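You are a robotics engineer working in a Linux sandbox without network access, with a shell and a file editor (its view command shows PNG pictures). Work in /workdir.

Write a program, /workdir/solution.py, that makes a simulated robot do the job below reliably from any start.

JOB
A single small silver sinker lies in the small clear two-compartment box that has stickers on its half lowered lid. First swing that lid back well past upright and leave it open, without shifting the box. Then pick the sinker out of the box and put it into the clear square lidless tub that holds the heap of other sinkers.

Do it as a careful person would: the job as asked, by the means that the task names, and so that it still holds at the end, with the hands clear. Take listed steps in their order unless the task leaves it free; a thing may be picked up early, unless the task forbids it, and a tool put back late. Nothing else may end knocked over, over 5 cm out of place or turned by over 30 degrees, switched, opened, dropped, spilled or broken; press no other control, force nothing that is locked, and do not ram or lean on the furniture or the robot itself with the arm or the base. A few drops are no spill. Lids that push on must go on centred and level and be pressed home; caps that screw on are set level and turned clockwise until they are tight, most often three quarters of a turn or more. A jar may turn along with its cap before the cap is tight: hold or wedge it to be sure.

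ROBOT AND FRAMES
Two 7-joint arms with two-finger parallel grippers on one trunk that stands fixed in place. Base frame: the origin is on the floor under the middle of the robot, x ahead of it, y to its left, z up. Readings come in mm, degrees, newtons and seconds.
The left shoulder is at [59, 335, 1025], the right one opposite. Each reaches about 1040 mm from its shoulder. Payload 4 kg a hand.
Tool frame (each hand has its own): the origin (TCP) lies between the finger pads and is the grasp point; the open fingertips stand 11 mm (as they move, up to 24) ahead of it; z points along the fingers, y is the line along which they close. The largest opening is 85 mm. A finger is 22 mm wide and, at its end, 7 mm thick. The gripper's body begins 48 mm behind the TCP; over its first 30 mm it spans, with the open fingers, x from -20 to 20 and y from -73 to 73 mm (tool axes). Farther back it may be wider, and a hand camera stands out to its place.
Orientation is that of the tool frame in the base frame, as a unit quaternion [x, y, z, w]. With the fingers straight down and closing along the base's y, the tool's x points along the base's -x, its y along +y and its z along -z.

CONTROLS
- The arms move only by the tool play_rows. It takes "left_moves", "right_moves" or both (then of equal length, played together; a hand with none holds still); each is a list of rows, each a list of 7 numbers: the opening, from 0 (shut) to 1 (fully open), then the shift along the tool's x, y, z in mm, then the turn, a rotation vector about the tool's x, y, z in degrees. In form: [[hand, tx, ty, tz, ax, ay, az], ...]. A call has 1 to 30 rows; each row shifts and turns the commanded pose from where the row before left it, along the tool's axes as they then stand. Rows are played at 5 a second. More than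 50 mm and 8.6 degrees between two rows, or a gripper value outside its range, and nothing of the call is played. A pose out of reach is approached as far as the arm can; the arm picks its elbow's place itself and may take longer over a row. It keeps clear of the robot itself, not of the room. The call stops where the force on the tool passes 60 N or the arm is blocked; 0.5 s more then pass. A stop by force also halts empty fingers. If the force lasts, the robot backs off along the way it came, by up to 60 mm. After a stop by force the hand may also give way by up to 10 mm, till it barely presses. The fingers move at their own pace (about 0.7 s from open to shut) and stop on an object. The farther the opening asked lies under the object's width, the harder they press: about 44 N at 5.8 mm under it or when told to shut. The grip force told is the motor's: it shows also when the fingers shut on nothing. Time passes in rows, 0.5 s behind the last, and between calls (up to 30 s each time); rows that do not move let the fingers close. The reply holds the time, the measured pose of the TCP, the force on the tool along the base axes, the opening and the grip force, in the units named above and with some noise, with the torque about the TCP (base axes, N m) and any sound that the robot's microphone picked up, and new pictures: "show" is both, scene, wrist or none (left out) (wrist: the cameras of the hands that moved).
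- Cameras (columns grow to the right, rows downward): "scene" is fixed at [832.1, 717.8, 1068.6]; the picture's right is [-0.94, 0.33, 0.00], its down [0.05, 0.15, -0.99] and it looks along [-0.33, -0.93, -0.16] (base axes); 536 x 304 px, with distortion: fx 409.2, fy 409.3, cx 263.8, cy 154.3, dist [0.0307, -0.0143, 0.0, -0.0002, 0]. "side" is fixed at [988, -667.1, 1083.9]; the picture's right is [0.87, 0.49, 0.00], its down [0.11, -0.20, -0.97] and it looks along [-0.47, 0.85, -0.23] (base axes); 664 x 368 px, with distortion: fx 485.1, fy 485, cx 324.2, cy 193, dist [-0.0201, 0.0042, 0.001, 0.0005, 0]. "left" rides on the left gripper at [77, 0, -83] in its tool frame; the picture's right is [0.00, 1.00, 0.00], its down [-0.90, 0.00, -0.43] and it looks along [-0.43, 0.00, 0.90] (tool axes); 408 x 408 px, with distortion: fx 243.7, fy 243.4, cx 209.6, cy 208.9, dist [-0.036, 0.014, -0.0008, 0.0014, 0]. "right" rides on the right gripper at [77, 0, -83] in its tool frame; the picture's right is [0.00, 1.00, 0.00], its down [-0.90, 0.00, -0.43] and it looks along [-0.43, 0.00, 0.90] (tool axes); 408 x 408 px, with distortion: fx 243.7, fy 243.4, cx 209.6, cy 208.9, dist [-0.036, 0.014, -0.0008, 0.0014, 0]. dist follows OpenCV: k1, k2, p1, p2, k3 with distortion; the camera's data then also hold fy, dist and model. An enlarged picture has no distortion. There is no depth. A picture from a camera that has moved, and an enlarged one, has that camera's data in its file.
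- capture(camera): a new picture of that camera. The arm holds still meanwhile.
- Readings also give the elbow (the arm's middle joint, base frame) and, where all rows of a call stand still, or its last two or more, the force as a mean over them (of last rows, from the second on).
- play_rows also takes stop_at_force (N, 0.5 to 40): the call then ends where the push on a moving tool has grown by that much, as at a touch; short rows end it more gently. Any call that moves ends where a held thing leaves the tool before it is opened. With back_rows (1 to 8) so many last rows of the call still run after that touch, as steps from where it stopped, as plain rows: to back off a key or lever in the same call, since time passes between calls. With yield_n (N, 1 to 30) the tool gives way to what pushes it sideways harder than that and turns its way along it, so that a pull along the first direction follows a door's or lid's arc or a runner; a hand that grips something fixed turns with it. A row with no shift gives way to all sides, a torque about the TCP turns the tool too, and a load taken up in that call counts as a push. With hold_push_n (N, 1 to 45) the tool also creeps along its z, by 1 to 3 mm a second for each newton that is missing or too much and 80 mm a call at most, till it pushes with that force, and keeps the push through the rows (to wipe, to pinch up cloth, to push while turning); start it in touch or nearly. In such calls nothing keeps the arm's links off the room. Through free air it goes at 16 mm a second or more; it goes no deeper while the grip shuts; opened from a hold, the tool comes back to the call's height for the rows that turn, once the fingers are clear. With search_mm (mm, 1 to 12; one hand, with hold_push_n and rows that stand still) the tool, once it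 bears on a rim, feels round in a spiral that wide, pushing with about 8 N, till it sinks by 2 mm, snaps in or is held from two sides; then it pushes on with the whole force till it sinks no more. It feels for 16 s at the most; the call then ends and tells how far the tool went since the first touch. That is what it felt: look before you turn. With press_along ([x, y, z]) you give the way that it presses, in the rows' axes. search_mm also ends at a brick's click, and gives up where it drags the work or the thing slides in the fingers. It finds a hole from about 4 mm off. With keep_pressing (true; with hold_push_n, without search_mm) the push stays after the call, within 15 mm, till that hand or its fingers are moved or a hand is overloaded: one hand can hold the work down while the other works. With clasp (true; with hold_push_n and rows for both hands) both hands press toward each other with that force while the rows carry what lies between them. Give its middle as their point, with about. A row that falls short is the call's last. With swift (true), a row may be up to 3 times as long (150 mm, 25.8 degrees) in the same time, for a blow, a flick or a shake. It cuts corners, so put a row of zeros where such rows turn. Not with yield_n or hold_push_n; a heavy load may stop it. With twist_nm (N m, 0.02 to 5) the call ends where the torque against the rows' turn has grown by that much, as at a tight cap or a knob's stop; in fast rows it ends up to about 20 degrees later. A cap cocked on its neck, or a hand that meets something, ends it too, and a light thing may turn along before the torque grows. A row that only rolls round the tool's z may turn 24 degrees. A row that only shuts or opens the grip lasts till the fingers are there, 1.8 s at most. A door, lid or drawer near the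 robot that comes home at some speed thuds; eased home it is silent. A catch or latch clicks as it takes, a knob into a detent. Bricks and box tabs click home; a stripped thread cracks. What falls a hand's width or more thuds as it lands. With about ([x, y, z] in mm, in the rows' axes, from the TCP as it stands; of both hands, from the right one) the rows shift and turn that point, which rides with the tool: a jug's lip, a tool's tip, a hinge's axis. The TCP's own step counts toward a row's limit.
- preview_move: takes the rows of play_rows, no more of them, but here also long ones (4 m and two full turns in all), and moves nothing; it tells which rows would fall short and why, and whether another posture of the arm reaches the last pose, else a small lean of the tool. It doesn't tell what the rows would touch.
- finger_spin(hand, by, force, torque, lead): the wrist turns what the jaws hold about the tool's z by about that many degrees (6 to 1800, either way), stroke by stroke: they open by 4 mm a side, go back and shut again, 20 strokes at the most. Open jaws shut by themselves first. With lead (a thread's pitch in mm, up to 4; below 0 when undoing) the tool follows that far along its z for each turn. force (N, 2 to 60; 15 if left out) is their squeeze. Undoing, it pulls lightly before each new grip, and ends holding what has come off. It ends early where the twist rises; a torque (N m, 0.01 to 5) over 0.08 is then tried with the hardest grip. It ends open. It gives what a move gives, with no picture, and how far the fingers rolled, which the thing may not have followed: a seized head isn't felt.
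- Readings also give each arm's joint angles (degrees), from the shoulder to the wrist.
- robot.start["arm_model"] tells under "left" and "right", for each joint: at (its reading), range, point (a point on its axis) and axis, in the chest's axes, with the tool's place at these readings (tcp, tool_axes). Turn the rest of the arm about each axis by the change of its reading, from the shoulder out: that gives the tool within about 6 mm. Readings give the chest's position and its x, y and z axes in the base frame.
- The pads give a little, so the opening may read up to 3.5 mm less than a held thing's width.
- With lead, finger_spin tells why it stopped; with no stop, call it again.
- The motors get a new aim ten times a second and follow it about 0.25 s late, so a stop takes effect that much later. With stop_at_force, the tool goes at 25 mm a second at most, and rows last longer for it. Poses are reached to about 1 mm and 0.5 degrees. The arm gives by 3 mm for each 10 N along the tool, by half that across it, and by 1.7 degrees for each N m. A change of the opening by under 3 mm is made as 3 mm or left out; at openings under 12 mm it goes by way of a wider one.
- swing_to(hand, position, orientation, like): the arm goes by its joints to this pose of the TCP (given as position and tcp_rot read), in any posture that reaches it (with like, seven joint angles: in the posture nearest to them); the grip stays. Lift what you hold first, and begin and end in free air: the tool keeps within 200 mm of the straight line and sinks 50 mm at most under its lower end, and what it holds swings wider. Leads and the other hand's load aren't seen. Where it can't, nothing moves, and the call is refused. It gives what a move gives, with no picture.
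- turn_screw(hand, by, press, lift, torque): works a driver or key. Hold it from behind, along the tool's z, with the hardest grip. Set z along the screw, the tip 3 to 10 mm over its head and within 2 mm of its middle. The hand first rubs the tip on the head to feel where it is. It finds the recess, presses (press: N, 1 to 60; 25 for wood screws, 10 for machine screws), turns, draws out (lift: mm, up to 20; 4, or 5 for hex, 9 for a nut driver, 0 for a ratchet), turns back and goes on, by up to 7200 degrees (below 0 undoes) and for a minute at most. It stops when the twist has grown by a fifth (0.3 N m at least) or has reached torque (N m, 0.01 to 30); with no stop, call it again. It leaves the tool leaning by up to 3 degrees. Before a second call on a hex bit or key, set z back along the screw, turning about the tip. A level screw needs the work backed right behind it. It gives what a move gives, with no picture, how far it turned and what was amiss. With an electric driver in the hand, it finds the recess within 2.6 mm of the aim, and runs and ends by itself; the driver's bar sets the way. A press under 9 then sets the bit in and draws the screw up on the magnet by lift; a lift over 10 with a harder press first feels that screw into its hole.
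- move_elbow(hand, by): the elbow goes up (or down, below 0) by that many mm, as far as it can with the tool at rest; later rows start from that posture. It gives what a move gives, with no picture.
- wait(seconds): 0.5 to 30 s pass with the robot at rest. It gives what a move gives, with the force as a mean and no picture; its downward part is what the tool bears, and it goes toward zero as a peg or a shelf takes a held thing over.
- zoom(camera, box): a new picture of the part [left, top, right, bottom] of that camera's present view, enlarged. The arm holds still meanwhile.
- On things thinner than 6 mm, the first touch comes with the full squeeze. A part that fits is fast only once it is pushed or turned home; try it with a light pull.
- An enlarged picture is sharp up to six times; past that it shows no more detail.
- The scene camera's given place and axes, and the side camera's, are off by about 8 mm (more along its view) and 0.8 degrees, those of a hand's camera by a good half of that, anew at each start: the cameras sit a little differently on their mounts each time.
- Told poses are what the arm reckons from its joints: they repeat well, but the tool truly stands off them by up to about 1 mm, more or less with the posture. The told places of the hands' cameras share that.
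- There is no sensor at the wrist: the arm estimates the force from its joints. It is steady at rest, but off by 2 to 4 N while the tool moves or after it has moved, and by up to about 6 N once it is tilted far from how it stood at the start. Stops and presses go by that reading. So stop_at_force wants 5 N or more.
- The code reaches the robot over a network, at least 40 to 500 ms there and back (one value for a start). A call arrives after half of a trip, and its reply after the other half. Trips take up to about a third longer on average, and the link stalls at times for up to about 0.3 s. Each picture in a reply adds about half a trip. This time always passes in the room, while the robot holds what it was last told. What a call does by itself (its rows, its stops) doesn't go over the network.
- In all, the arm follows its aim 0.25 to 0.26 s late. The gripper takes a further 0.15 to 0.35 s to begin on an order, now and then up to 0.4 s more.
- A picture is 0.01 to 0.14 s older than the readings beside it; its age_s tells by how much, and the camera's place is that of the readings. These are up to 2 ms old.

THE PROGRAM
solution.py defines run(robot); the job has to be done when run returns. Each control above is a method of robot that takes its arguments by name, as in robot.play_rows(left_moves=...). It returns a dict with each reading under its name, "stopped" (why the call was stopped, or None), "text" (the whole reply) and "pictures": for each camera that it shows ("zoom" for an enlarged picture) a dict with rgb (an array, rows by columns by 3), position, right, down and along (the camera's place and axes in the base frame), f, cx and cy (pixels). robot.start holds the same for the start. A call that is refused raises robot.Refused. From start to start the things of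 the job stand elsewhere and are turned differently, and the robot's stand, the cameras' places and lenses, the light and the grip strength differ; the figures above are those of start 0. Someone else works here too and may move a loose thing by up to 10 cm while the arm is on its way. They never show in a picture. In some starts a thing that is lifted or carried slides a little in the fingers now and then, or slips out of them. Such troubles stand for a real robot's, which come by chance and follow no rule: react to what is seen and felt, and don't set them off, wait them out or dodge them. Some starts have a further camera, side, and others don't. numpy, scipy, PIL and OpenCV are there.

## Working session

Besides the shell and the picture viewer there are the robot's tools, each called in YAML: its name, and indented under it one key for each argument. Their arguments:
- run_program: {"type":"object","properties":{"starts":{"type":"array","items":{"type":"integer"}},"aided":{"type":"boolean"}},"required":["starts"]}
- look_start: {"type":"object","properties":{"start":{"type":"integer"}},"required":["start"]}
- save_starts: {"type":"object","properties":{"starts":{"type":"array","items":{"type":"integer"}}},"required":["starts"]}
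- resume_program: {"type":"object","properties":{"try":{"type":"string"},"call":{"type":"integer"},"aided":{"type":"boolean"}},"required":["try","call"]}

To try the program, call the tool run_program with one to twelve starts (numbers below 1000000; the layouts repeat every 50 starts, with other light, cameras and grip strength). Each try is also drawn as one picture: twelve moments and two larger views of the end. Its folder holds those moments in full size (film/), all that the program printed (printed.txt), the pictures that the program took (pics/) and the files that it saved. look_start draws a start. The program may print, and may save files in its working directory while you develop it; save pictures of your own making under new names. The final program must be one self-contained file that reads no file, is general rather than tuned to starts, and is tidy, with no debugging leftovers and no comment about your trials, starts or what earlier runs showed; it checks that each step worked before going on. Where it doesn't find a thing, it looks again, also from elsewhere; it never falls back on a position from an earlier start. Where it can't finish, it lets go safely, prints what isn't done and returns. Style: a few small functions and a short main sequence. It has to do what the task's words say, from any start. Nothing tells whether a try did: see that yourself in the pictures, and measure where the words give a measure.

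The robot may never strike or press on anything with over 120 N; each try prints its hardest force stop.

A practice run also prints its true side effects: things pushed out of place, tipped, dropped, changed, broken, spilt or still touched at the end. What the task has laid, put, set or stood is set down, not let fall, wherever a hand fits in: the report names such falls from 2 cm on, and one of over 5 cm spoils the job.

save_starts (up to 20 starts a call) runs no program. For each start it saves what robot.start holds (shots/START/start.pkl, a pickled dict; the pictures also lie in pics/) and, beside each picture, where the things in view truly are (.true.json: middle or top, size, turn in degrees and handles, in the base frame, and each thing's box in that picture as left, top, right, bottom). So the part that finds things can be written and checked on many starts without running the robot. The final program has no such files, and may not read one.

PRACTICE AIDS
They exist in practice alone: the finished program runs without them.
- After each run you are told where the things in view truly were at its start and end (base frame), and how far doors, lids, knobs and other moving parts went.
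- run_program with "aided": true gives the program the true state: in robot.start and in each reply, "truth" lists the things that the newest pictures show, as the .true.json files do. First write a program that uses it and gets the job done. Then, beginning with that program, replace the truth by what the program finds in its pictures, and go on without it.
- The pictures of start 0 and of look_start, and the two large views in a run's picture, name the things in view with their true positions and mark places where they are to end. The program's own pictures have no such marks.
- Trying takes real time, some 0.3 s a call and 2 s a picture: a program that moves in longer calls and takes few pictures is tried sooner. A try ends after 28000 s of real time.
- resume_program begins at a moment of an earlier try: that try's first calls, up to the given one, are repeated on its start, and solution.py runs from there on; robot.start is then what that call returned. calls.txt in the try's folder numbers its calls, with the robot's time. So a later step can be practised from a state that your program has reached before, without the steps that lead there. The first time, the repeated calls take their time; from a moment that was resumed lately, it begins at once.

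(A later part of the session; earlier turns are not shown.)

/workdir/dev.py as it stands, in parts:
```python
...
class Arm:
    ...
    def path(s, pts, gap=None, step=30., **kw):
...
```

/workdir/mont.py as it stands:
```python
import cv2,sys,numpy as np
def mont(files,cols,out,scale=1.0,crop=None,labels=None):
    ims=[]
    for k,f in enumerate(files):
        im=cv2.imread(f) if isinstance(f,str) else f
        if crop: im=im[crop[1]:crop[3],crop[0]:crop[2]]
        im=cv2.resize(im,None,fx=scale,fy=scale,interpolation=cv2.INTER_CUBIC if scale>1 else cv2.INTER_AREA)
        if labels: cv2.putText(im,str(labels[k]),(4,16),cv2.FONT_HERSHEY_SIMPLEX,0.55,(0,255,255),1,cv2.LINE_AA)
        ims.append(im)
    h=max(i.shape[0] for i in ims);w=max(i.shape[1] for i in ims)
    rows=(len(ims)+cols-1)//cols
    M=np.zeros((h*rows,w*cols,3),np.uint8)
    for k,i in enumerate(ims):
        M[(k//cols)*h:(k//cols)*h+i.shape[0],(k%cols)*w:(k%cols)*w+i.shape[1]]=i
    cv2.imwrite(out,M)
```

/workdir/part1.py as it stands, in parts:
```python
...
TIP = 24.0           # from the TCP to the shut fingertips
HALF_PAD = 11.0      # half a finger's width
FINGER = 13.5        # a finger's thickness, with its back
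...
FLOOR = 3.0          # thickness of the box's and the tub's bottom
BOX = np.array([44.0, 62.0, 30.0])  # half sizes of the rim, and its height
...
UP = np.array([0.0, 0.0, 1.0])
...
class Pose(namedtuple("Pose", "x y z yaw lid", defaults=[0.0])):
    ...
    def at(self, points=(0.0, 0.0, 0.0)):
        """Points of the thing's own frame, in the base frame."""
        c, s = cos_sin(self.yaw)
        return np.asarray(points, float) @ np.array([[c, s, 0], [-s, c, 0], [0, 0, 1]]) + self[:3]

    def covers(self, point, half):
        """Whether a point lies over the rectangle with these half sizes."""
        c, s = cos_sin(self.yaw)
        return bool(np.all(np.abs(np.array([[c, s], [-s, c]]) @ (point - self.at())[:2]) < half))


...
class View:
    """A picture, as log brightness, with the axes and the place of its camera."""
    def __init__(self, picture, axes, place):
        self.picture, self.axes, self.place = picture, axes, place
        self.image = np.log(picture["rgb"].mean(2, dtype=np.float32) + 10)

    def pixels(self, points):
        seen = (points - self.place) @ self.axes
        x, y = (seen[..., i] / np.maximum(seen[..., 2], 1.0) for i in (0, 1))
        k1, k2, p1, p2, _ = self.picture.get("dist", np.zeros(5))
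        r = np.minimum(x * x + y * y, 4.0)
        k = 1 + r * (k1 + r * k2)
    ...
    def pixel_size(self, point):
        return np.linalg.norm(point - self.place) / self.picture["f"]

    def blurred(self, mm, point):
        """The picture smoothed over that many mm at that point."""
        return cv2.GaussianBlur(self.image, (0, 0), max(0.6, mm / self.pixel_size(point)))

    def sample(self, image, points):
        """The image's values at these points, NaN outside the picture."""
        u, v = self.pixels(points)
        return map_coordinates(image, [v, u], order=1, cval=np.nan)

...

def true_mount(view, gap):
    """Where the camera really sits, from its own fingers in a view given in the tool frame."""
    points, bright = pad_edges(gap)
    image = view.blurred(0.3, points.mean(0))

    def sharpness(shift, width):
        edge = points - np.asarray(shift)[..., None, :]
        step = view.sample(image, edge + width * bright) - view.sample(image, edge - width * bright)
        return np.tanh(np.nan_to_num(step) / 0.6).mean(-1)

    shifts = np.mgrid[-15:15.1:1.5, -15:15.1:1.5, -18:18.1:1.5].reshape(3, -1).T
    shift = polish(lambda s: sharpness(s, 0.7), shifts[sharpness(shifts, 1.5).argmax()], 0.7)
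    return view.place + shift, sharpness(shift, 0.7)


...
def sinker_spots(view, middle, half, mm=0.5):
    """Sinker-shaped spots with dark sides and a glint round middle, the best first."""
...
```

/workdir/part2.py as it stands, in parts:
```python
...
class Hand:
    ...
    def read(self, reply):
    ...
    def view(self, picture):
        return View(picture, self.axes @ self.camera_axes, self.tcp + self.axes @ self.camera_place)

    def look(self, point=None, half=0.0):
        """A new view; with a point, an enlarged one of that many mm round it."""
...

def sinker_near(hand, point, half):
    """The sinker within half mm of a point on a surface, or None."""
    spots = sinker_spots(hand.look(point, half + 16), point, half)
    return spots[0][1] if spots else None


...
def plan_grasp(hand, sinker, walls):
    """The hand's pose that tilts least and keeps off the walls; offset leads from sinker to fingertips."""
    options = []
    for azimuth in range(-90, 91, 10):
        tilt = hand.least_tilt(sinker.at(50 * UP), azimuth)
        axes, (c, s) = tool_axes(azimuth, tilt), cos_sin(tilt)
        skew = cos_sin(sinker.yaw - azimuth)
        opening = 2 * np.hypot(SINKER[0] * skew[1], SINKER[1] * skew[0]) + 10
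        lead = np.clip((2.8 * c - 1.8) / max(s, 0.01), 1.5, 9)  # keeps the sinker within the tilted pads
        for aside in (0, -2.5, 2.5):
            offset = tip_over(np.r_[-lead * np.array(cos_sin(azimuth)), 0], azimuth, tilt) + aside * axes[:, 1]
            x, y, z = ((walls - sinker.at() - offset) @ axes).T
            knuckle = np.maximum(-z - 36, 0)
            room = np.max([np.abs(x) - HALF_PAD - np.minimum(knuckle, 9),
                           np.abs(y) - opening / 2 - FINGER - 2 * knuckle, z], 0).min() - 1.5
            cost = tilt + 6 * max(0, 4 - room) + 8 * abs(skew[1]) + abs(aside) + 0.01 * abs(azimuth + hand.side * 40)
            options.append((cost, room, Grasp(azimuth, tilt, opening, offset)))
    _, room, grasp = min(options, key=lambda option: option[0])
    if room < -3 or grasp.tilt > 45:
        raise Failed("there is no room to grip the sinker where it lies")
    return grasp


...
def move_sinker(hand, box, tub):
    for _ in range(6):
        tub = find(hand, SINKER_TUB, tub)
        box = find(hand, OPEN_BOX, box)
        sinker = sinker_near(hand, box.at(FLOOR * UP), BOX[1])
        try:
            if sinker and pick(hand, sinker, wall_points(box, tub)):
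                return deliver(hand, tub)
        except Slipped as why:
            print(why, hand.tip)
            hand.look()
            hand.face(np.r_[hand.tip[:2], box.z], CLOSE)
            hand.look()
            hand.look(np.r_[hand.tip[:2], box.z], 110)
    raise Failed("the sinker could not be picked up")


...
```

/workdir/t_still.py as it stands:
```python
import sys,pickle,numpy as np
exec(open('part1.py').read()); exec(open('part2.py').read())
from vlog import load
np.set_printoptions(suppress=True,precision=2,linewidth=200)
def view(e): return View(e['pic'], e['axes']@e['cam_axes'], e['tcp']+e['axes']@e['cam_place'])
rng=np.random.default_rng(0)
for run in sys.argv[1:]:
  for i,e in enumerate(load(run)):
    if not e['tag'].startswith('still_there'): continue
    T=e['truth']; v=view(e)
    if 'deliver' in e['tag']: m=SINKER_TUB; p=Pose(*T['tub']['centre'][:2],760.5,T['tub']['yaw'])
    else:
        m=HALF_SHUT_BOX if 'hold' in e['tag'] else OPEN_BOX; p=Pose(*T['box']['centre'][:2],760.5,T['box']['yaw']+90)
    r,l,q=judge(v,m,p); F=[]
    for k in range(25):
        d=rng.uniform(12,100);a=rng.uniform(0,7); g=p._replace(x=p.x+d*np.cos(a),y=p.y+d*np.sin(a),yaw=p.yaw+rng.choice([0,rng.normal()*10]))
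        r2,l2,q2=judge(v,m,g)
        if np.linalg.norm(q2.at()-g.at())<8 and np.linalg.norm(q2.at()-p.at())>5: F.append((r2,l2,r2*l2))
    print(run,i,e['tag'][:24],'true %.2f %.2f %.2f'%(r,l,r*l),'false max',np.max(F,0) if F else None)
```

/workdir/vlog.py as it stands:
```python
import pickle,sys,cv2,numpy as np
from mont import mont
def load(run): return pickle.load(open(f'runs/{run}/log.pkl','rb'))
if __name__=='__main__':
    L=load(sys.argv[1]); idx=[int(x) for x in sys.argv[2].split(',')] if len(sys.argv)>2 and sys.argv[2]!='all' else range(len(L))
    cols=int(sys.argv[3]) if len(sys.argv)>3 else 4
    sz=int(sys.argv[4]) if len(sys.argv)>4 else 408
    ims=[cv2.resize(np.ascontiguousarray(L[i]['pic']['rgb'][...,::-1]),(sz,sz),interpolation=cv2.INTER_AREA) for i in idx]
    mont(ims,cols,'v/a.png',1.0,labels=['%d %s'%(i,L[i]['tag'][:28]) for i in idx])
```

```bash
cd /workdir && python - <<'EOF'
import re
p=open('part1.py').read()
p=p.replace('''        self.image = np.log(picture["rgb"].mean(2, dtype=np.float32) + 10)
''','''        self.image = np.log(picture["rgb"].mean(2, dtype=np.float32) + 10)
        self.hidden = np.zeros_like(self.image)

    def hide(self, outline):
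        """Leave the part of the picture within these points out of all that is measured."""
        cv2.fillPoly(self.hidden, [np.int32(np.column_stack(self.pixels(outline)))], np.nan)
''')
p=p.replace('''        return cv2.GaussianBlur(self.image, (0, 0), max(0.6, mm / self.pixel_size(point)))
''','''        return cv2.GaussianBlur(self.image, (0, 0), max(0.6, mm / self.pixel_size(point))) + self.hidden
''')
p=p.replace('''        """The image's values at these points, NaN outside the picture."""''','''        """The image's values at these points, NaN where they can't be seen."""''')
p=p.replace('''def true_mount(view, gap):''','''def finger_outline(gap):
    """What the gripper hides from its camera, as an outline in the tool frame."""
    y = gap / 2
    half = [(0.72 * y - 0.5, -14), (0.72 * y - 0.5, -2), (y - 0.7, TIP + 1), (y + FINGER + 2, TIP + 1),
            (y + FINGER + 2, -6), (y + 40, -6), (110, -30), (110, -70)]
    return np.array([(HALF_PAD, y, z) for y, z in half] + [(HALF_PAD, -y, z) for y, z in half[::-1]])


def true_mount(view, gap):''')
open('part1.py','w').write(p)
p=open('part2.py').read()
p=p.replace('''        return View(picture, self.axes @ self.camera_axes, self.tcp + self.axes @ self.camera_place)
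''','''        view = View(picture, self.axes @ self.camera_axes, self.tcp + self.axes @ self.camera_place)
        view.hide(self.tcp + finger_outline(self.gap) @ self.axes.T)
        return view
''')
open('part2.py','w').write(p)
p=open('vlog.py').read()
p=p.replace("if __name__","""def view(e,G):
    v=G['View'](e['pic'], e['axes']@e['cam_axes'], e['tcp']+e['axes']@e['cam_place'])
    v.hide(e['tcp']+G['finger_outline'](e['gap'])@e['axes'].T); return v
if __name__""")
open('vlog.py','w').write(p)
p=open('t_still.py').read()
p=p.replace("from vlog import load","from vlog import load,view as _v").replace("def view(e): return View(e['pic'], e['axes']@e['cam_axes'], e['tcp']+e['axes']@e['cam_place'])","def view(e): return _v(e,globals())")
open('t_still.py','w').write(p)
EOF
python t_still.py 007_start34 007_start1
python - <<'EOF'
import os; os.chdir('/workdir'); import sys; sys.path.insert(0,'.')
exec(open('part1.py').read()); exec(open('part2.py').read())
from vlog import *
ims=[]
for run,idx in (('007_start34',[1,4,12,13,14,15]),('007_start1',[9,10])):
    L=load(run)
    for i in idx:
        e=L[i]
        if i==1: e['cam_place']=L[2]['cam_place']
        v=view(e,globals()); im=np.ascontiguousarray(e['pic']['rgb'][...,::-1]).copy(); im[np.isnan(v.hidden),2]+=50
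        ims.append(cv2.resize(im,(408,408),interpolation=cv2.INTER_AREA)); print(im.shape)
mont(ims,4,'v/a.png')
EOF
```

```text
007_start34 3 still_there<hold_box<ope true 0.50 0.66 0.33 false max [0.39 0.33 0.08]
007_start34 4 still_there<hold_box<ope true 0.36 0.56 0.20 false max [0.26 0.44 0.04]
007_start34 5 still_there<swing_lid<op true 0.81 0.74 0.60 false max [0.16 0.27 0.03]
007_start34 15 still_there<deliver<move true 0.34 0.72 0.24 false max [0.16 0.35 0.06]
007_start34 17 still_there<deliver<move true 0.34 0.74 0.25 false max [0.13 0.16 0.01]
007_start34 19 still_there<deliver<move true 0.34 0.71 0.24 false max [0.15 0.31 0.05]
007_start34 21 still_there<deliver<move true 0.34 0.73 0.24 false max [0.16 0.29 0.05]
007_start1 3 still_there<hold_box<ope true 0.58 0.75 0.44 false max [0.19 0.32 0.04]
007_start1 4 still_there<hold_box<ope true 0.48 0.62 0.30 false max [0.12 0.22 0.02]
007_start1 5 still_there<swing_lid<op true 0.82 0.74 0.60 false max [0.26 0.25 0.07]
007_start1 11 still_there<deliver<move true 0.36 0.69 0.25 false max [0.23 0.36 0.05]
007_start1 13 still_there<deliver<move true 0.35 0.72 0.25 false max [0.18 0.3  0.05]
007_start1 15 still_there<deliver<move true 0.35 0.73 0.25 false max [0.17 0.25 0.04]
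007_start1 17 still_there<deliver<move true 0.35 0.72 0.25 false max [0.2  0.4  0.06]
(408, 408, 3)
(408, 408, 3)
(408, 408, 3)
(408, 408, 3)
(408, 408, 3)
(408, 408, 3)
(408, 408, 3)
(408, 408, 3)
```

View /workdir/v/a.png

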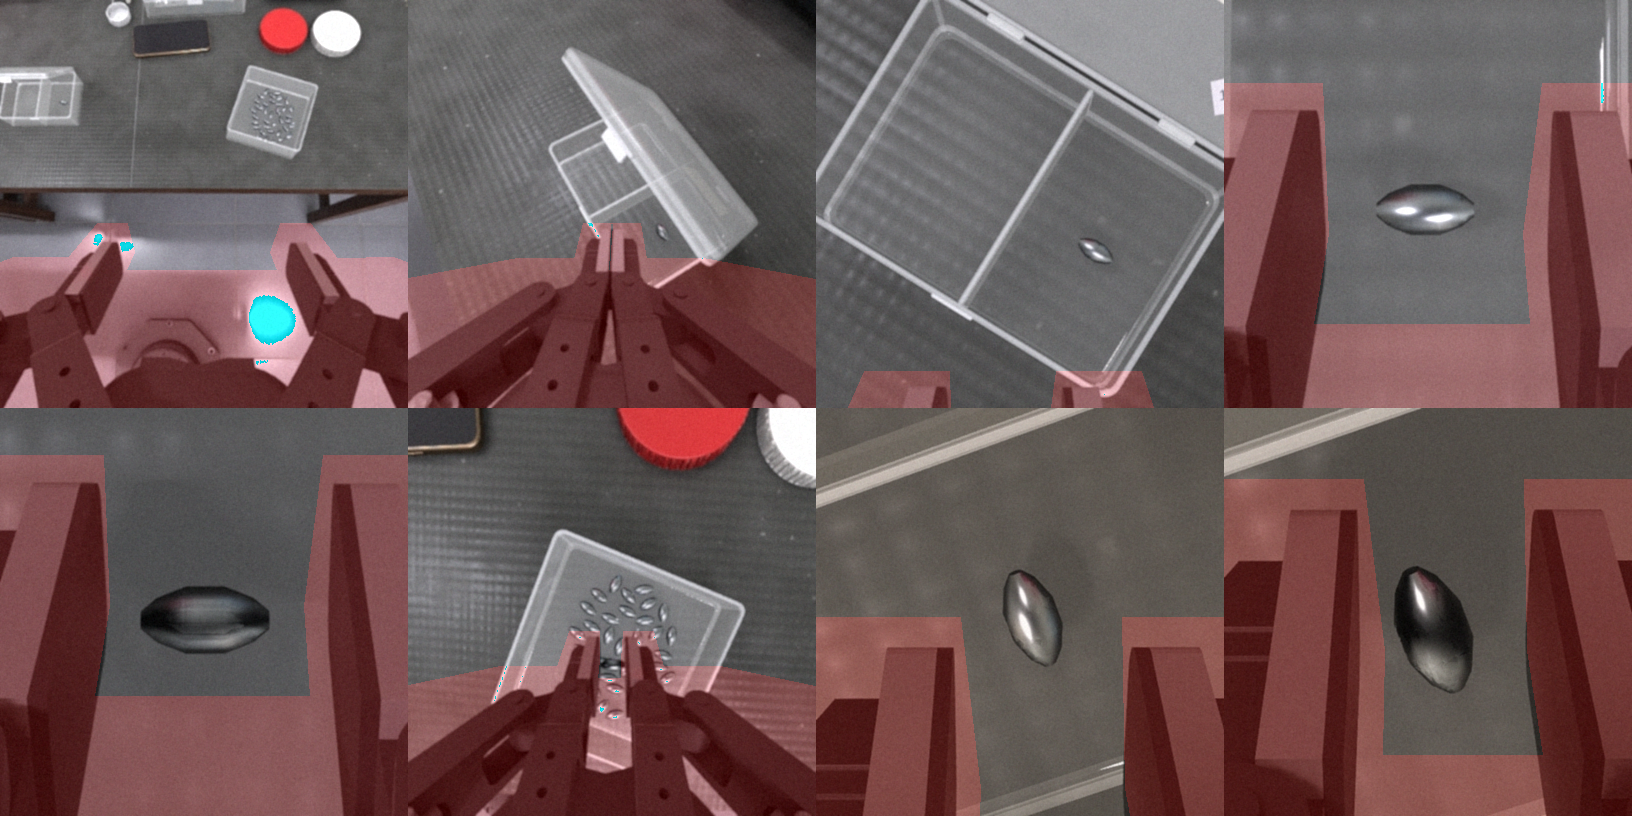

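```bash
cd /workdir && python - <<'EOF'
p=open('part1.py').read()
p=p.replace("(y + FINGER + 2, -6), (y + 40, -6), (110, -30), (110, -70)]","(y + FINGER + 2, -15), (y + 36, -15), (110, -50), (110, -70)]")
p=p.replace("half = [(0.72 * y - 0.5, -14), (0.72","half = [(0.72 * y - 0.5, -18), (0.72")
open('part1.py','w').write(p)
p=open('part2.py').read()
p=p.replace('''def sinker_near(hand, point, half):
    """The sinker within half mm of a point on a surface, or None."""
    spots = sinker_spots(hand.look(point, half + 16), point, half)
    return spots[0][1] if spots else None
''','''def sinker_near(hand, point, half, possible=lambda point: True):
    """The sinker within half mm of a point on a surface, or None."""
    spots = sinker_spots(hand.look(point, half + 16), point, half)
    return next((spot[1] for spot in spots if possible(spot[1].at())), None)
''')
p=p.replace("sinker = sinker_near(hand, box.at(FLOOR * UP), BOX[1])","sinker = sinker_near(hand, box.at(FLOOR * UP), BOX[1], lambda point: box.covers(point, BOX[:2] - 3))")
p=p.replace("+ 8 * abs(skew[1]) +","+ 30 * skew[1] ** 2 +")
p=p.replace('''            hand.look(np.r_[hand.tip[:2], box.z], 110)
''','''            hand.look(np.r_[hand.tip[:2], box.z], 110)
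            hand.look(np.r_[hand.tip[:2] + [70, 0], box.z], 70)
''')
open('part2.py','w').write(p)
EOF
python t_still.py 007_start34 | head -4; cat part1.py part2.py devlog.py > solution.py
```

```text
007_start34 3 still_there<hold_box<ope true 0.58 0.68 0.39 false max [0.42 0.31 0.1 ]
007_start34 4 still_there<hold_box<ope true 0.56 0.64 0.35 false max [0.3  0.3  0.05]
007_start34 5 still_there<swing_lid<op true 0.81 0.74 0.60 false max [0.16 0.27 0.03]
007_start34 15 still_there<deliver<move true 0.36 0.71 0.25 false max [0.19 0.38 0.07]
```

run_program:
  starts: [0,2,3,4,5,6,7,8]
  aided: true

```text
start 0: the program ran to its end; ended at 107 s after 62 calls; force stops 0; side effects: none; picture: runs/008_start0/film.png
truly, at the start (base frame, mm): labelled sorting box lid middle [767.0, 70.0, 826.0], turned to 44.9 degrees (shut 0.0, open 182.0); sinker tub middle [698.0, -131.0, 778.0], turned -149.0 degrees; sinker middle [658.0, -116.0, 767.0], turned -166.0 degrees; sinker middle [661.0, -128.0, 767.0], turned 12.0 degrees; sinker middle [659.0, -101.0, 767.0], turned -67.0 degrees; sinker middle [671.0, -145.0, 767.0], turned -167.0 degrees; sinker middle [673.0, -134.0, 767.0], turned 20.0 degrees; sinker middle [671.0, -99.0, 767.0], turned 3.0 degrees; sinker middle [676.0, -119.0, 767.0], turned -152.0 degrees; sinker middle [674.0, -87.0, 767.0], turned -120.0 degrees; sinker middle [679.0, -106.0, 767.0], turned 25.0 degrees; sinker middle [683.0, -151.0, 767.0], turned 17.0 degrees; sinker middle [686.0, -127.0, 767.0], turned -57.0 degrees; sinker middle [684.0, -90.0, 767.0], turned 85.0 degrees; sinker middle [690.0, -158.0, 767.0], turned 44.0 degrees; sinker middle [692.0, -100.0, 767.0], turned -120.0 degrees
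truly, at the end (base frame, mm): labelled sorting box lid middle [840.0, 70.0, 803.0], turned to 157.0 degrees (shut 0.0, open 182.0); spare sinker middle [704.0, -136.0, 767.0], turned 2.0 degrees; sinker tub middle [698.0, -131.0, 778.0], turned -149.0 degrees; sinker middle [671.0, -145.0, 767.0], turned -167.0 degrees; sinker middle [661.0, -128.0, 767.0], turned 12.0 degrees; sinker middle [683.0, -151.0, 767.0], turned 17.0 degrees; sinker middle [690.0, -158.0, 767.0], turned 44.0 degrees; sinker middle [673.0, -134.0, 767.0], turned 20.0 degrees; sinker middle [699.0, -162.0, 767.0], turned 64.0 degrees; sinker middle [658.0, -116.0, 767.0], turned -166.0 degrees; sinker middle [717.0, -172.0, 767.0], turned -160.0 degrees; sinker middle [676.0, -119.0, 767.0], turned -152.0 degrees; sinker middle [712.0, -161.0, 767.0], turned 1.0 degrees; sinker middle [686.0, -127.0, 767.0], turned -57.0 degrees; sinker middle [659.0, -101.0, 767.0], turned -67.0 degrees; sinker middle [703.0, -144.0, 767.0], turned -164.0 degrees
truly, parts that move: labelled sorting box lid turns from 0 (shut) to 182 (open) degrees: 44.9 at the start, 44.9 to 157 on the way, 157 at the end

start 2: the program ran to its end; ended at 133 s after 76 calls; force stops 0; side effects: none; picture: runs/008_start2/film.png
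truly, at the start (base frame, mm): labelled sorting box lid middle [767.0, 120.0, 826.0], turned to 44.9 degrees (shut 0.0, open 182.0); spare sinker middle [750.0, 87.0, 767.0], turned -90.0 degrees; sinker tub middle [679.0, -137.0, 778.0], turned 140.0 degrees; sinker middle [650.0, -148.0, 767.0], turned -7.0 degrees; sinker middle [651.0, -139.0, 767.0], turned -27.0 degrees; sinker middle [656.0, -161.0, 767.0], turned -69.0 degrees; sinker middle [657.0, -175.0, 767.0], turned -149.0 degrees; sinker middle [664.0, -184.0, 767.0], turned 179.0 degrees; sinker middle [668.0, -114.0, 767.0], turned -51.0 degrees; sinker middle [683.0, -184.0, 767.0], turned 13.0 degrees; sinker middle [670.0, -101.0, 767.0], turned -59.0 degrees; sinker middle [683.0, -172.0, 767.0], turned 36.0 degrees; sinker middle [683.0, -152.0, 767.0], turned 42.0 degrees; sinker middle [679.0, -124.0, 767.0], turned -128.0 degrees; sinker middle [684.0, -135.0, 767.0], turned 51.0 degrees; sinker middle [683.0, -113.0, 767.0], turned 137.0 degrees
truly, at the end (base frame, mm): labelled sorting box lid middle [840.0, 120.0, 803.0], turned to 157.1 degrees (shut 0.0, open 182.0); spare sinker middle [682.0, -144.0, 767.0], turned -15.0 degrees; sinker tub middle [679.0, -137.0, 778.0], turned 140.0 degrees; sinker middle [646.0, -168.0, 767.0], turned 129.0 degrees; sinker middle [657.0, -175.0, 767.0], turned -149.0 degrees; sinker middle [664.0, -184.0, 767.0], turned 179.0 degrees; sinker middle [656.0, -161.0, 767.0], turned -69.0 degrees; sinker middle [650.0, -148.0, 767.0], turned -7.0 degrees; sinker middle [683.0, -184.0, 767.0], turned 13.0 degrees; sinker middle [671.0, -164.0, 767.0], turned 153.0 degrees; sinker middle [651.0, -139.0, 767.0], turned -27.0 degrees; sinker middle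 [683.0, -172.0, 767.0], turned 36.0 degrees; sinker middle [668.0, -155.0, 767.0], turned -22.0 degrees; sinker middle [698.0, -183.0, 767.0], turned 28.0 degrees; sinker middle [670.0, -144.0, 767.0], turned 126.0 degrees; sinker middle [656.0, -129.0, 767.0], turned -54.0 degrees
truly, parts that move: labelled sorting box lid turns from 0 (shut) to 182 (open) degrees: 44.9 at the start, 44.9 to 157.1 on the way, 157.1 at the end; pliers handle turns from 0 (shut) to 28 (open) degrees: 0 at the start, 0 to 0 on the way, 0 at the end

start 3: the program ran to its end; ended at 131 s after 64 calls; force stops 0; side effects: none; picture: runs/008_start3/film.png
truly, at the start (base frame, mm): labelled sorting box lid middle [817.0, 20.0, 826.0], turned to 44.9 degrees (shut 0.0, open 182.0); spare sinker middle [800.0, -13.0, 767.0], turned -90.0 degrees; sinker tub middle [821.0, -143.0, 778.0], turned -169.0 degrees
truly, at the end (base frame, mm): labelled sorting box lid middle [891.0, 20.0, 803.0], turned to 156.9 degrees (shut 0.0, open 182.0); spare sinker middle [822.0, -148.0, 767.0], turned 153.0 degrees; sinker tub middle [821.0, -143.0, 778.0], turned -169.0 degrees
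truly, parts that move: labelled sorting box lid turns from 0 (shut) to 182 (open) degrees: 44.9 at the start, 44.9 to 156.9 on the way, 156.9 at the end

start 4: the program ran to its end; ended at 115 s after 64 calls; force stops 0; side effects: none; picture: runs/008_start4/film.png
truly, at the start (base frame, mm): labelled sorting box lid middle [817.0, 70.0, 826.0], turned to 44.9 degrees (shut 0.0, open 182.0); spare sinker middle [800.0, 37.0, 767.0], turned -90.0 degrees; sinker tub middle [705.0, -271.0, 778.0], turned -163.0 degrees; sinker middle [670.0, -259.0, 767.0], turned -2.0 degrees; sinker middle [674.0, -233.0, 767.0], turned -81.0 degrees; sinker middle [687.0, -254.0, 767.0], turned -166.0 degrees; sinker middle [692.0, -222.0, 767.0], turned -134.0 degrees; sinker middle [693.0, -242.0, 767.0], turned 11.0 degrees; sinker middle [686.0, -286.0, 767.0], turned 3.0 degrees; sinker middle [694.0, -264.0, 767.0], turned -71.0 degrees; sinker middle [701.0, -228.0, 767.0], turned 71.0 degrees; sinker middle [691.0, -295.0, 767.0], turned 30.0 degrees; sinker middle [707.0, -239.0, 767.0], turned -134.0 degrees; sinker middle [705.0, -266.0, 767.0], turned 108.0 degrees; sinker middle [698.0, -301.0, 767.0], turned 50.0 degrees; sinker middle [706.0, -282.0, 767.0], turned -178.0 degrees
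truly, at the end (base frame, mm): labelled sorting box lid middle [890.0, 70.0, 803.0], turned to 156.7 degrees (shut 0.0, open 182.0); spare sinker middle [704.0, -277.0, 767.0], turned -179.0 degrees; sinker tub middle [705.0, -271.0, 778.0], turned -163.0 degrees; sinker middle [675.0, -278.0, 767.0], turned 179.0 degrees; sinker middle [670.0, -259.0, 767.0], turned -2.0 degrees; sinker middle [670.0, -246.0, 767.0], turned -180.0 degrees; sinker middle [680.0, -267.0, 767.0], turned 6.0 degrees; sinker middle [686.0, -286.0, 767.0], turned 3.0 degrees; sinker middle [691.0, -295.0, 767.0], turned 30.0 degrees; sinker middle [674.0, -233.0, 767.0], turned -81.0 degrees; sinker middle [698.0, -301.0, 767.0], turned 50.0 degrees; sinker middle [687.0, -254.0, 767.0], turned -166.0 degrees; sinker middle [694.0, -264.0, 767.0], turned -71.0 degrees; sinker middle [686.0, -233.0, 767.0], turned -11.0 degrees; sinker middle [693.0, -242.0, 767.0], turned 11.0 degrees; sinker middle [707.0, -285.0, 767.0], turned -174.0 degrees
truly, parts that move: labelled sorting box lid turns from 0 (shut) to 182 (open) degrees: 44.9 at the start, 44.9 to 156.7 on the way, 156.7 at the end; pliers handle turns from 0 (shut) to 28 (open) degrees: 0 at the start, 0 to 0 on the way, 0 at the end; swivel box lid turns from 0 (shut) to 182 (open) degrees: -0 at the start, -0 to -0 on the way, -0 at the end; scale tare button slides from 0 (shut) to 2 (open) mm: -0 at the start, -0 to -0 on the way, -0 at the end

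start 5: the program ran to its end; ended at 131 s after 67 calls; force stops 0; side effects: none; picture: runs/008_start5/film.png
truly, at the start (base frame, mm): labelled sorting box lid middle [817.0, 70.0, 826.0], turned to 44.9 degrees (shut 0.0, open 182.0); sinker tub middle [713.0, -207.0, 778.0], turned -110.0 degrees; sinker middle [667.0, -187.0, 767.0], turned -81.0 degrees; sinker middle [672.0, -220.0, 767.0], turned -127.0 degrees; sinker middle [683.0, -199.0, 767.0], turned 64.0 degrees; sinker middle [689.0, -186.0, 767.0], turned -82.0 degrees; sinker middle [682.0, -228.0, 767.0], turned 50.0 degrees; sinker middle [689.0, -211.0, 767.0], turned -114.0 degrees; sinker middle [698.0, -177.0, 767.0], turned -43.0 degrees; sinker middle [699.0, -166.0, 767.0], turned 174.0 degrees; sinker middle [695.0, -225.0, 767.0], turned 58.0 degrees; sinker middle [703.0, -191.0, 767.0], turned 11.0 degrees; sinker middle [701.0, -212.0, 767.0], turned -19.0 degrees; sinker middle [709.0, -204.0, 767.0], turned 160.0 degrees; sinker middle [700.0, -235.0, 767.0], turned -128.0 degrees; sinker middle [714.0, -171.0, 767.0], turned 72.0 degrees
truly, at the end (base frame, mm): labelled sorting box lid middle [889.0, 69.0, 803.0], turned to 157.5 degrees (shut 0.0, open 182.0); spare sinker middle [712.0, -213.0, 768.0], turned -164.0 degrees; sinker tub middle [713.0, -207.0, 778.0], turned -110.0 degrees; sinker middle [663.0, -208.0, 767.0], turned -28.0 degrees; sinker middle [672.0, -220.0, 767.0], turned -127.0 degrees; sinker middle [682.0, -228.0, 767.0], turned 50.0 degrees; sinker middle [671.0, -199.0, 767.0], turned 41.0 degrees; sinker middle [667.0, -187.0, 767.0], turned -81.0 degrees; sinker middle [695.0, -225.0, 767.0], turned 58.0 degrees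; sinker middle [700.0, -235.0, 767.0], turned -128.0 degrees; sinker middle [689.0, -211.0, 767.0], turned -114.0 degrees; sinker middle [683.0, -199.0, 767.0], turned 64.0 degrees; sinker middle [677.0, -184.0, 767.0], turned 123.0 degrees; sinker middle [700.0, -213.0, 767.0], turned -20.0 degrees; sinker middle [713.0, -232.0, 767.0], turned 55.0 degrees; sinker middle [689.0, -186.0, 767.0], turned -82.0 degrees
truly, parts that move: labelled sorting box lid turns from 0 (shut) to 182 (open) degrees: 44.9 at the start, 44.9 to 157.5 on the way, 157.5 at the end; pliers handle turns from 0 (shut) to 28 (open) degrees: 0 at the start, 0 to 0 on the way, 0 at the end; swivel box lid turns from 0 (shut) to 182 (open) degrees: -0 at the start, -0 to -0 on the way, -0 at the end

start 6: the program ran to its end; ended at 142 s after 64 calls; force stops 0; side effects: none; picture: runs/008_start6/film.png
truly, at the start (base frame, mm): labelled sorting box lid middle [767.0, 70.0, 826.0], turned to 44.9 degrees (shut 0.0, open 182.0); spare sinker middle [750.0, 37.0, 767.0], turned -90.0 degrees; sinker tub middle [660.0, -324.0, 778.0], turned -152.0 degrees; sinker middle [622.0, -292.0, 767.0], turned -70.0 degrees; sinker middle [621.0, -306.0, 767.0], turned -169.0 degrees; sinker middle [623.0, -319.0, 767.0], turned 9.0 degrees; sinker middle [635.0, -290.0, 767.0], turned 0.0 degrees; sinker middle [639.0, -311.0, 767.0], turned -156.0 degrees; sinker middle [643.0, -298.0, 767.0], turned 22.0 degrees; sinker middle [635.0, -325.0, 767.0], turned 16.0 degrees; sinker middle [649.0, -283.0, 767.0], turned 82.0 degrees; sinker middle [632.0, -337.0, 767.0], turned -170.0 degrees; sinker middle [648.0, -320.0, 767.0], turned -61.0 degrees; sinker middle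 [656.0, -292.0, 767.0], turned -123.0 degrees; sinker middle [660.0, -278.0, 767.0], turned 133.0 degrees; sinker middle [644.0, -343.0, 767.0], turned 13.0 degrees
truly, at the end (base frame, mm): labelled sorting box lid middle [840.0, 70.0, 802.0], turned to 158.3 degrees (shut 0.0, open 182.0); spare sinker middle [659.0, -329.0, 767.0], turned -141.0 degrees; sinker tub middle [660.0, -324.0, 778.0], turned -152.0 degrees; sinker middle [621.0, -306.0, 767.0], turned -169.0 degrees; sinker middle [623.0, -319.0, 767.0], turned 9.0 degrees; sinker middle [622.0, -292.0, 767.0], turned -70.0 degrees; sinker middle [632.0, -337.0, 767.0], turned -170.0 degrees; sinker middle [635.0, -325.0, 767.0], turned 16.0 degrees; sinker middle [635.0, -290.0, 767.0], turned 0.0 degrees; sinker middle [639.0, -311.0, 767.0], turned -156.0 degrees; sinker middle [644.0, -343.0, 767.0], turned 13.0 degrees; sinker middle [643.0, -298.0, 767.0], turned 22.0 degrees; sinker middle [638.0, -279.0, 767.0], turned -123.0 degrees; sinker middle [648.0, -320.0, 767.0], turned -61.0 degrees; sinker middle [651.0, -350.0, 767.0], turned 41.0 degrees; sinker middle [649.0, -283.0, 767.0], turned 82.0 degrees
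truly, parts that move: labelled sorting box lid turns from 0 (shut) to 182 (open) degrees: 44.9 at the start, 44.8 to 158.3 on the way, 158.3 at the end; pliers handle turns from 0 (shut) to 28 (open) degrees: 0 at the start, 0 to 0 on the way, 0 at the end; swivel box lid turns from 0 (shut) to 182 (open) degrees: -0 at the start, -0 to -0 on the way, -0 at the end; scale tare button slides from 0 (shut) to 2 (open) mm: -0 at the start, -0 to -0 on the way, -0 at the end

start 7: the program ran to its end; ended at 122 s after 64 calls; force stops 0; side effects: none; picture: runs/008_start7/film.png
truly, at the start (base frame, mm): labelled sorting box lid middle [817.0, 70.0, 826.0], turned to 44.9 degrees (shut 0.0, open 182.0); spare sinker middle [800.0, 37.0, 767.0], turned -90.0 degrees; sinker tub middle [757.0, -93.0, 778.0], turned 146.0 degrees; labelled sorting box middle [799.0, 70.0, 775.0], turned -90.0 degrees; sinker middle [745.0, -58.0, 767.0], turned -53.0 degrees
truly, at the end (base frame, mm): labelled sorting box lid middle [891.0, 70.0, 802.0], turned to 158.7 degrees (shut 0.0, open 182.0); spare sinker middle [754.0, -99.0, 767.0], turned -65.0 degrees; sinker tub middle [757.0, -93.0, 778.0], turned 146.0 degrees; sinker middle [727.0, -127.0, 767.0], turned 135.0 degrees; sinker middle [739.0, -133.0, 767.0], turned -144.0 degrees; sinker middle [747.0, -141.0, 767.0], turned -175.0 degrees; sinker middle [736.0, -119.0, 767.0], turned -64.0 degrees; sinker middle [729.0, -107.0, 767.0], turned -1.0 degrees
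truly, parts that move: labelled sorting box lid turns from 0 (shut) to 182 (open) degrees: 44.9 at the start, 44.9 to 158.7 on the way, 158.7 at the end

start 8: the program ran to its end; ended at 169 s after 92 calls; force stops 0; side effects: none; picture: runs/008_start8/film.png
truly, at the start (base frame, mm): labelled sorting box lid middle [717.0, 120.0, 826.0], turned to 44.9 degrees (shut 0.0, open 182.0); sinker tub middle [686.0, -157.0, 778.0], turned 16.0 degrees; sinker middle [645.0, -134.0, 767.0], turned -111.0 degrees; sinker middle [655.0, -140.0, 767.0], turned -88.0 degrees; sinker middle [655.0, -119.0, 767.0], turned 55.0 degrees; sinker middle [661.0, -193.0, 767.0], turned -59.0 degrees; sinker middle [667.0, -117.0, 767.0], turned 86.0 degrees; labelled sorting box middle [699.0, 120.0, 775.0], turned -90.0 degrees; sinker middle [671.0, -152.0, 767.0], turned -82.0 degrees; sinker middle [671.0, -187.0, 767.0], turned 84.0 degrees; sinker middle [679.0, -175.0, 767.0], turned 138.0 degrees; sinker middle [678.0, -112.0, 767.0], turned 5.0 degrees; sinker middle [685.0, -162.0, 767.0], turned -73.0 degrees; sinker middle [683.0, -189.0, 767.0], turned 45.0 degrees; sinker middle [689.0, -200.0, 767.0], turned -110.0 degrees; sinker middle [697.0, -164.0, 767.0], turned 108.0 degrees
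truly, at the end (base frame, mm): labelled sorting box lid middle [789.0, 120.0, 803.0], turned to 157.0 degrees (shut 0.0, open 182.0); spare sinker middle [697.0, -146.0, 767.0], turned 100.0 degrees; sinker tub middle [686.0, -157.0, 778.0], turned 16.0 degrees; sinker middle [661.0, -193.0, 767.0], turned -59.0 degrees; sinker middle [643.0, -166.0, 767.0], turned -107.0 degrees; sinker middle [656.0, -177.0, 767.0], turned -162.0 degrees; sinker middle [677.0, -202.0, 767.0], turned -58.0 degrees; sinker middle [653.0, -169.0, 767.0], turned -155.0 degrees; sinker middle [671.0, -187.0, 767.0], turned 84.0 degrees; sinker middle [637.0, -147.0, 767.0], turned -96.0 degrees; sinker middle [651.0, -155.0, 767.0], turned -23.0 degrees; sinker middle [689.0, -200.0, 767.0], turned -110.0 degrees; sinker middle [683.0, -189.0, 767.0], turned 45.0 degrees; sinker middle [666.0, -164.0, 767.0], turned -42.0 degrees; sinker middle [698.0, -206.0, 767.0], turned 45.0 degrees; sinker middle [679.0, -175.0, 767.0], turned 138.0 degrees
truly, parts that move: labelled sorting box lid turns from 0 (shut) to 182 (open) degrees: 44.9 at the start, 44.9 to 157 on the way, 157 at the end; pliers handle turns from 0 (shut) to 28 (open) degrees: 0 at the start, 0 to 0 on the way, 0 at the end; swivel box lid turns from 0 (shut) to 182 (open) degrees: -0 at the start, -0 to -0 on the way, -0 at the end; scale tare button slides from 0 (shut) to 2 (open) mm: -0 at the start, -0 to -0 on the way, -0 at the end
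```

```bash
cd /workdir && short(){ grep -v '^\s*$' runs/$1/printed.txt | sed -e 's/lid\[[^]]*\]/lid/' -e 's/still_there/st/' -e 's/sinker_near/sn/' -e 's/stopped in row//' -e 's/the force on the tool changed by as much as was asked/touch/' | cut -c1-200; }; short 008_start2 | tail -n +7; echo; short 008_start8 | tail -n +7
```

```text
      sight box wi (0.29, [751.9 122.  757.7  -0.2  45. ])
      sight tub of (0.65, [ 678.7 -136.8  763.2   50.6    0. ])
      grip to 0.0 gap 0.0 edge [ 530.8  179.9 1023.8]
  #2 l find<hold_box<open_lid t=27.6 edge [674.9 145.6 882.8] az -17 tilt 25 gap 0.0 | lid/44.9 sinker[750, 87, 767]/-90.0 tub[679, -137, 778]/140.0 box[749, 120, 775]/-90.0
      sight box wi (0.50, [750.9 120.5 762.2   0.2  45. ])
  #3 l st<hold_box<open_lid t=32.1 edge [696.9 173.  883.5] az -60 tilt 45 gap 0.0 | lid/44.9 sinker[750, 87, 767]/-90.0 tub[679, -137, 778]/140.0 box[749, 120, 775]/-90.0
      judge (0.62, 0.64, [750.8 119.1 761.9  -1.   45. ])
  #4 l st<hold_box<open_lid t=34.9 edge [706.9 154.6 804.3] az -60 tilt 45 gap 0.0 | lid/44.9 sinker[750, 87, 767]/-90.0 tub[679, -137, 778]/140.0 box[749, 120, 775]/-90.0
      judge (0.61, 0.68, [749.7 120.2 760.9   0.2  45. ])
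      stop:  14 (left hand): touch; the  38.7
      feel_down True expected 791.9 at [707.1 154.5 789.3]
      grip to 0.0 gap 0.0 edge [ 467.9 -334.7 1021.2]
  #5 r st<swing_lid<open_lid t=61.1 edge [631.5  48.3 913. ] az 19 tilt 35 gap 0.0 | lid/157.0 sinker[751, 87, 767]/-90.0 tub[679, -137, 778]/140.0 box[750, 120, 775]/-90.0
      judge (0.77, 0.73, [750.4 120.1 760.4   0.6 159. ])
  #6 l find<move_sinker<run t=70.8 edge [613.2 -86.9 886.3] az -37 tilt 25 gap 0.0 | lid/157.0 sinker[750, 88, 767]/-90.0 tub[679, -137, 778]/140.0
      sight tub of (0.65, [ 679.7 -136.6  762.3   50.6    0. ])
  #7 l find<move_sinker<run t=74.9 edge [672.6 145.2 882.3] az -17 tilt 25 gap 0.0 | lid/157.0 sinker[750, 88, 767]/-90.0 tub[679, -137, 778]/140.0 box[749, 120, 775]/-90.0
      sight opened (0.73, [751.1 120.9 761.7   0.  162. ])
  #8 l sn<move_sinker<run t=77.5 edge [672.6 145.2 882.4] az -17 tilt 25 gap 0.0 | lid/157.0 sinker[750, 88, 767]/-90.0 tub[679, -137, 778]/140.0 box[749, 120, 775]/-90.0
      sinker_spots ((0.61, [750.1  88.4 764.7  90.    0. ], -0.35, 0.89), (0.54, [708.1  61.9 764.7 100.    0. ], -0.02, 0.78), (0.51, [708.6 181.9 764.7  80.    0. ], -0.02, 0.75))
      plan_grasp Grasp(-80,8,17.3,[ 0.7 -3.8  1.5])
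      grip to 17.3 gap 16.8 edge [672.6 145.3 882.4]
  #9 l sn<pick t=83.2 edge [748.3  95.3 809.5] az -80 tilt 8 gap 16.8 | lid/157.0 sinker[750, 88, 767]/-90.0 tub[679, -137, 778]/140.0 box[749, 120, 775]/-90.0
      sinker_spots ((0.49, [759.6  97.9 764.7 140.    0. ], -4.67, 0.13), (0.47, [750.1  87.4 764.7 100.    0. ], -0.60, 0.84))
      pick False
  #10 l find<move_sinker<run t=87.1 edge [614.3 -86.4 884.4] az -37 tilt 25 gap 16.8 | lid/157.0 sinker[750, 88, 767]/-90.0 tub[679, -137, 778]/140.0
      sight tub of (0.64, [ 680.  -137.   762.8   50.5    0. ])
  #11 l find<move_sinker<run t=91.3 edge [672.2 146.1 883.8] az -17 tilt 25 gap 16.8 | lid/157.0 sinker[750, 88, 767]/-90.0 tub[679, -137, 778]/140.0 box[749, 120, 775]/-90.0
      sight opened (0.71, [751.  120.7 762.    0.  162. ])
  #12 l sn<move_sinker<run t=93.8 edge [672.2 146.1 883.8] az -17 tilt 25 gap 16.8 | lid/157.0 sinker[750, 88, 767]/-90.0 tub[679, -137, 778]/140.0 box[749, 120, 775]/-90.0
      sinker_spots ((0.61, [750.   88.2 765.   90.    0. ], -0.35, 0.91), (0.54, [708.   61.2 765.   90.    0. ], -0.02, 0.79), (0.53, [804.5 177.7 765.  100.    0. ], -0.51, 0.56))
      plan_grasp Grasp(-80,8,17.3,[ 0.7 -3.8  1.5])
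      grip to 17.3 gap 16.8 edge [672.2 146.1 883.8]
  #13 l sn<pick t=99.0 edge [748.9  95.4 809.6] az -80 tilt 8 gap 16.8 | lid/157.0 sinker[750, 88, 767]/-90.0 tub[679, -137, 778]/140.0 box[749, 120, 775]/-90.0
      sinker_spots ((0.45, [750.5  87.2 765.  100.    0. ], -0.60, 0.85))
      stop:  14 (left hand): touch; the  105.3
      feel_down True expected 765.0 at [749.   94.5 763.2]
  #14 l sn<pick t=107.4 edge [748.9  94.2 764.2] az -80 tilt 8 gap 16.8 | lid/157.0 sinker[750, 88, 767]/-90.0 tub[679, -137, 778]/140.0 box[750, 120, 775]/-90.0
      sinker_spots ((0.49, [754.   89.7 763.2 100.    0. ], -1.33, 1.57), (0.48, [746.5  87.2 763.2 120.    0. ], -1.36, 1.53))
      grip to 0.0 gap 7.2 edge [752.6  96.2 764.4]
      pick True
  #15 l st<deliver<move_sinker t=118.7 edge [ 679.7 -136.3  809. ] az -37 tilt 20 gap 7.2 | lid/157.1 sinker[685, -142, 813]/-36.0 tub[679, -137, 778]/140.0
      judge (0.38, 0.67, [ 678.5 -135.8  763.3   50.5    0. ])
  #16 l st<deliver<move_sinker t=122.2 edge [ 679.3 -136.2  775.1] az -37 tilt 20 gap 7.2 | lid/157.1 sinker[685, -141, 779]/-37.0 tub[679, -137, 778]/140.0
      judge (0.35, 0.74, [ 678.1 -136.   762.9   50.6    0. ])
      grip to 20.0 gap 20.0 edge [ 679.3 -136.2  775.1]
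Done

      sight box wi (0.29, [696.8 121.4 756.4   0.2  45. ])
      sight tub of (0.62, [ 681.7 -155.8  761.    16.7    0. ])
      grip to 0.0 gap 0.0 edge [ 530.7 -179.9 1024. ]
  #2 r find<hold_box<open_lid t=31.5 edge [638.8  73.1 895.4] az 35 tilt 25 gap 0.0 | lid/44.9 sinker[700, 87, 767]/-90.0 tub[686, -157, 778]/16.0 box[699, 120, 775]/-90.0
      sight box wi (0.08, [698.1 124.7 760.6  -0.8  45. ])
  #3 r find<hold_box<open_lid t=36.5 edge [ 618.2   57.8 1031.9] az 35 tilt 25 gap 0.0 | lid/44.9 sinker[700, 87, 767]/-90.0 tub[686, -157, 778]/16.0 box[699, 120, 775]/-90.0
      sight box wi (0.60, [697.2 118.8 759.8  -0.3  45. ])
  #4 r find<hold_box<open_lid t=41.5 edge [635.7  73.1 894.7] az 36 tilt 25 gap 0.0 | lid/44.9 sinker[700, 87, 767]/-90.0 tub[686, -157, 778]/16.0 box[699, 120, 775]/-90.0
      sight box wi (0.53, [698.2 119.1 760.1   0.1  45. ])
  #5 r st<hold_box<open_lid t=45.7 edge [643.7  65.3 880.9] az 60 tilt 45 gap 0.0 | lid/44.9 sinker[700, 87, 767]/-90.0 tub[686, -157, 778]/16.0 box[699, 120, 775]/-90.0
      judge (0.66, 0.72, [698.4 118.8 760.    1.   45. ])
  #6 r st<hold_box<open_lid t=48.9 edge [654.9  83.  802.1] az 60 tilt 45 gap 0.0 | lid/44.9 sinker[700, 87, 767]/-90.0 tub[686, -157, 778]/16.0 box[699, 120, 775]/-90.0
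      judge (0.70, 0.66, [699.2 119.1 759.5   0.7  45. ])
      stop:  13 (right hand): touch; the 52.7
      feel_down True expected 790.0 at [655.8  83.  789.5]
      grip to 0.0 gap 0.0 edge [ 468.2  334.2 1020.1]
  #7 l st<swing_lid<open_lid t=75.2 edge [579.1 189.9 913. ] az -19 tilt 35 gap 0.0 | lid/156.7 sinker[701, 88, 767]/-90.0 tub[686, -157, 778]/16.0 box[700, 121, 775]/-90.0
      judge (0.80, 0.76, [700.2 120.2 759.9  -0.7 159. ])
  #8 r find<move_sinker<run t=84.2 edge [ 609.1 -178.4  896. ] az 16 tilt 25 gap 0.0 | lid/156.7 sinker[699, 87, 767]/-90.0 tub[686, -157, 778]/16.0
      sight tub of (0.59, [ 683.6 -156.9  760.4   16.5    0. ])
  #9 r find<move_sinker<run t=88.9 edge [637.8  73.8 894. ] az 35 tilt 25 gap 0.0 | lid/156.7 sinker[699, 87, 767]/-90.0 tub[686, -157, 778]/16.0 box[699, 119, 775]/-90.0
      sight opened (0.16, [655.  136.4 762.6 -90.7  99. ])
  #10 r find<move_sinker<run t=92.8 edge [597.3  86.7 897. ] az 38 tilt 25 gap 0.0 | lid/156.7 sinker[699, 87, 767]/-90.0 tub[686, -157, 778]/16.0 box[699, 119, 775]/-90.0
      sight opened (0.76, [697.  118.6 759.8   0.2 162. ])
  #11 r find<move_sinker<run t=97.6 edge [636.3  73.3 895.4] az 36 tilt 25 gap 0.0 | lid/156.7 sinker[699, 87, 767]/-90.0 tub[686, -157, 778]/16.0 box[699, 119, 775]/-90.0
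      sight opened (0.14, [687.4 178.4 762.8 179.8 183. ])
  #12 r find<move_sinker<run t=102.8 edge [ 617.5   58.5 1032.4] az 36 tilt 25 gap 0.0 | lid/156.7 sinker[699, 87, 767]/-90.0 tub[686, -157, 778]/16.0 box[699, 119, 775]/-90.0
      sight opened (0.71, [696.4 118.7 759.3   0.2 168. ])
  #13 r find<move_sinker<run t=107.9 edge [635.6  72.7 893.6] az 35 tilt 25 gap 0.0 | lid/156.7 sinker[699, 87, 767]/-90.0 tub[686, -157, 778]/16.0 box[699, 119, 775]/-90.0
      sight opened (0.17, [655.3 136.9 762.6 -90.5  99. ])
  #14 r find<move_sinker<run t=111.7 edge [596.9  87.6 897.4] az 38 tilt 25 gap 0.0 | lid/156.7 sinker[699, 87, 767]/-90.0 tub[686, -157, 778]/16.0 box[699, 119, 775]/-90.0
      sight opened (0.76, [696.8 119.1 760.1   0.1 162. ])
  #15 r find<move_sinker<run t=116.4 edge [ 504.6   51.3 1032.1] az 41 tilt 25 gap 0.0 | lid/156.7 sinker[699, 87, 767]/-90.0 tub[686, -157, 778]/16.0 box[699, 119, 775]/-90.0
      sight opened (0.79, [695.7 118.9 758.6   0.3 162. ])
  #16 r find<move_sinker<run t=122.6 edge [634.8  72.4 894.3] az 35 tilt 25 gap 0.0 | lid/156.7 sinker[699, 87, 767]/-90.0 tub[686, -157, 778]/16.0 box[699, 119, 775]/-90.0
      sight opened (0.24, [702.6 118.8 758.    0.1 165. ])
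  #17 r find<move_sinker<run t=126.2 edge [641.   72.7 893.2] az 35 tilt 25 gap 0.0 | lid/156.7 sinker[699, 87, 767]/-90.0 tub[686, -157, 778]/16.0 box[699, 119, 775]/-90.0
      sight opened (0.67, [697.4 118.3 760.    0.  162. ])
  #18 r sn<move_sinker<run t=128.9 edge [640.9  72.7 893.1] az 35 tilt 25 gap 0.0 | lid/156.7 sinker[699, 87, 767]/-90.0 tub[686, -157, 778]/16.0 box[699, 119, 775]/-90.0
      sinker_spots ((0.62, [696.4  85.8 763.   90.    0. ], -0.46, 0.75), (0.59, [749.9  69.8 763.   80.    0. ], -0.56, 0.83), (0.53, [749.9 169.8 763.  120.    0. ], -0.43, 0.73))
      plan_grasp Grasp(80,13,17.3,[1.1 6.5 2.5])
      grip to 17.3 gap 16.6 edge [641.   72.7 893.1]
  #19 r sn<pick t=135.3 edge [696.9  81.6 807.3] az 80 tilt 13 gap 16.6 | lid/156.7 sinker[699, 87, 767]/-90.0 tub[686, -157, 778]/16.0 box[699, 119, 775]/-90.0
      sinker_spots ((0.56, [698.9  85.8 763.   90.    0. ], -0.53, 0.74), (0.49, [685.9  90.3 763.  100.    0. ], -4.80, 0.09))
      stop:  13 (right hand): touch; the 142.5
      feel_down True expected 763.0 at [698.5  82.  762.4]
  #20 r sn<pick t=144.7 edge [698.3  82.2 763.5] az 80 tilt 13 gap 16.6 | lid/156.7 sinker[699, 87, 767]/-90.0 tub[686, -157, 778]/16.0 box[699, 120, 775]/-90.0
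      sinker_spots ((0.51, [696.4  87.8 762.4  50.    0. ], -1.30, 1.29))
      grip to 0.0 gap 7.0 edge [695.8  83.5 763.1]
      pick True
  #21 r st<deliver<move_sinker t=154.9 edge [ 684.5 -157.3  806.6] az 16 tilt 20 gap 7.0 | lid/157.0 sinker[689, -156, 811]/-166.0 tub[686, -157, 778]/16.0
      judge (0.38, 0.67, [ 683.9 -156.8  762.1   16.5    0. ])
  #22 r st<deliver<move_sinker t=158.8 edge [ 684.4 -156.8  775. ] az 16 tilt 20 gap 7.0 | lid/157.0 sinker[689, -156, 779]/-166.0 tub[686, -157, 778]/16.0
      judge (0.36, 0.71, [ 684.2 -156.8  762.    16.4    0. ])
      grip to 20.0 gap 20.5 edge [ 684.3 -156.8  774.9]
Done
```

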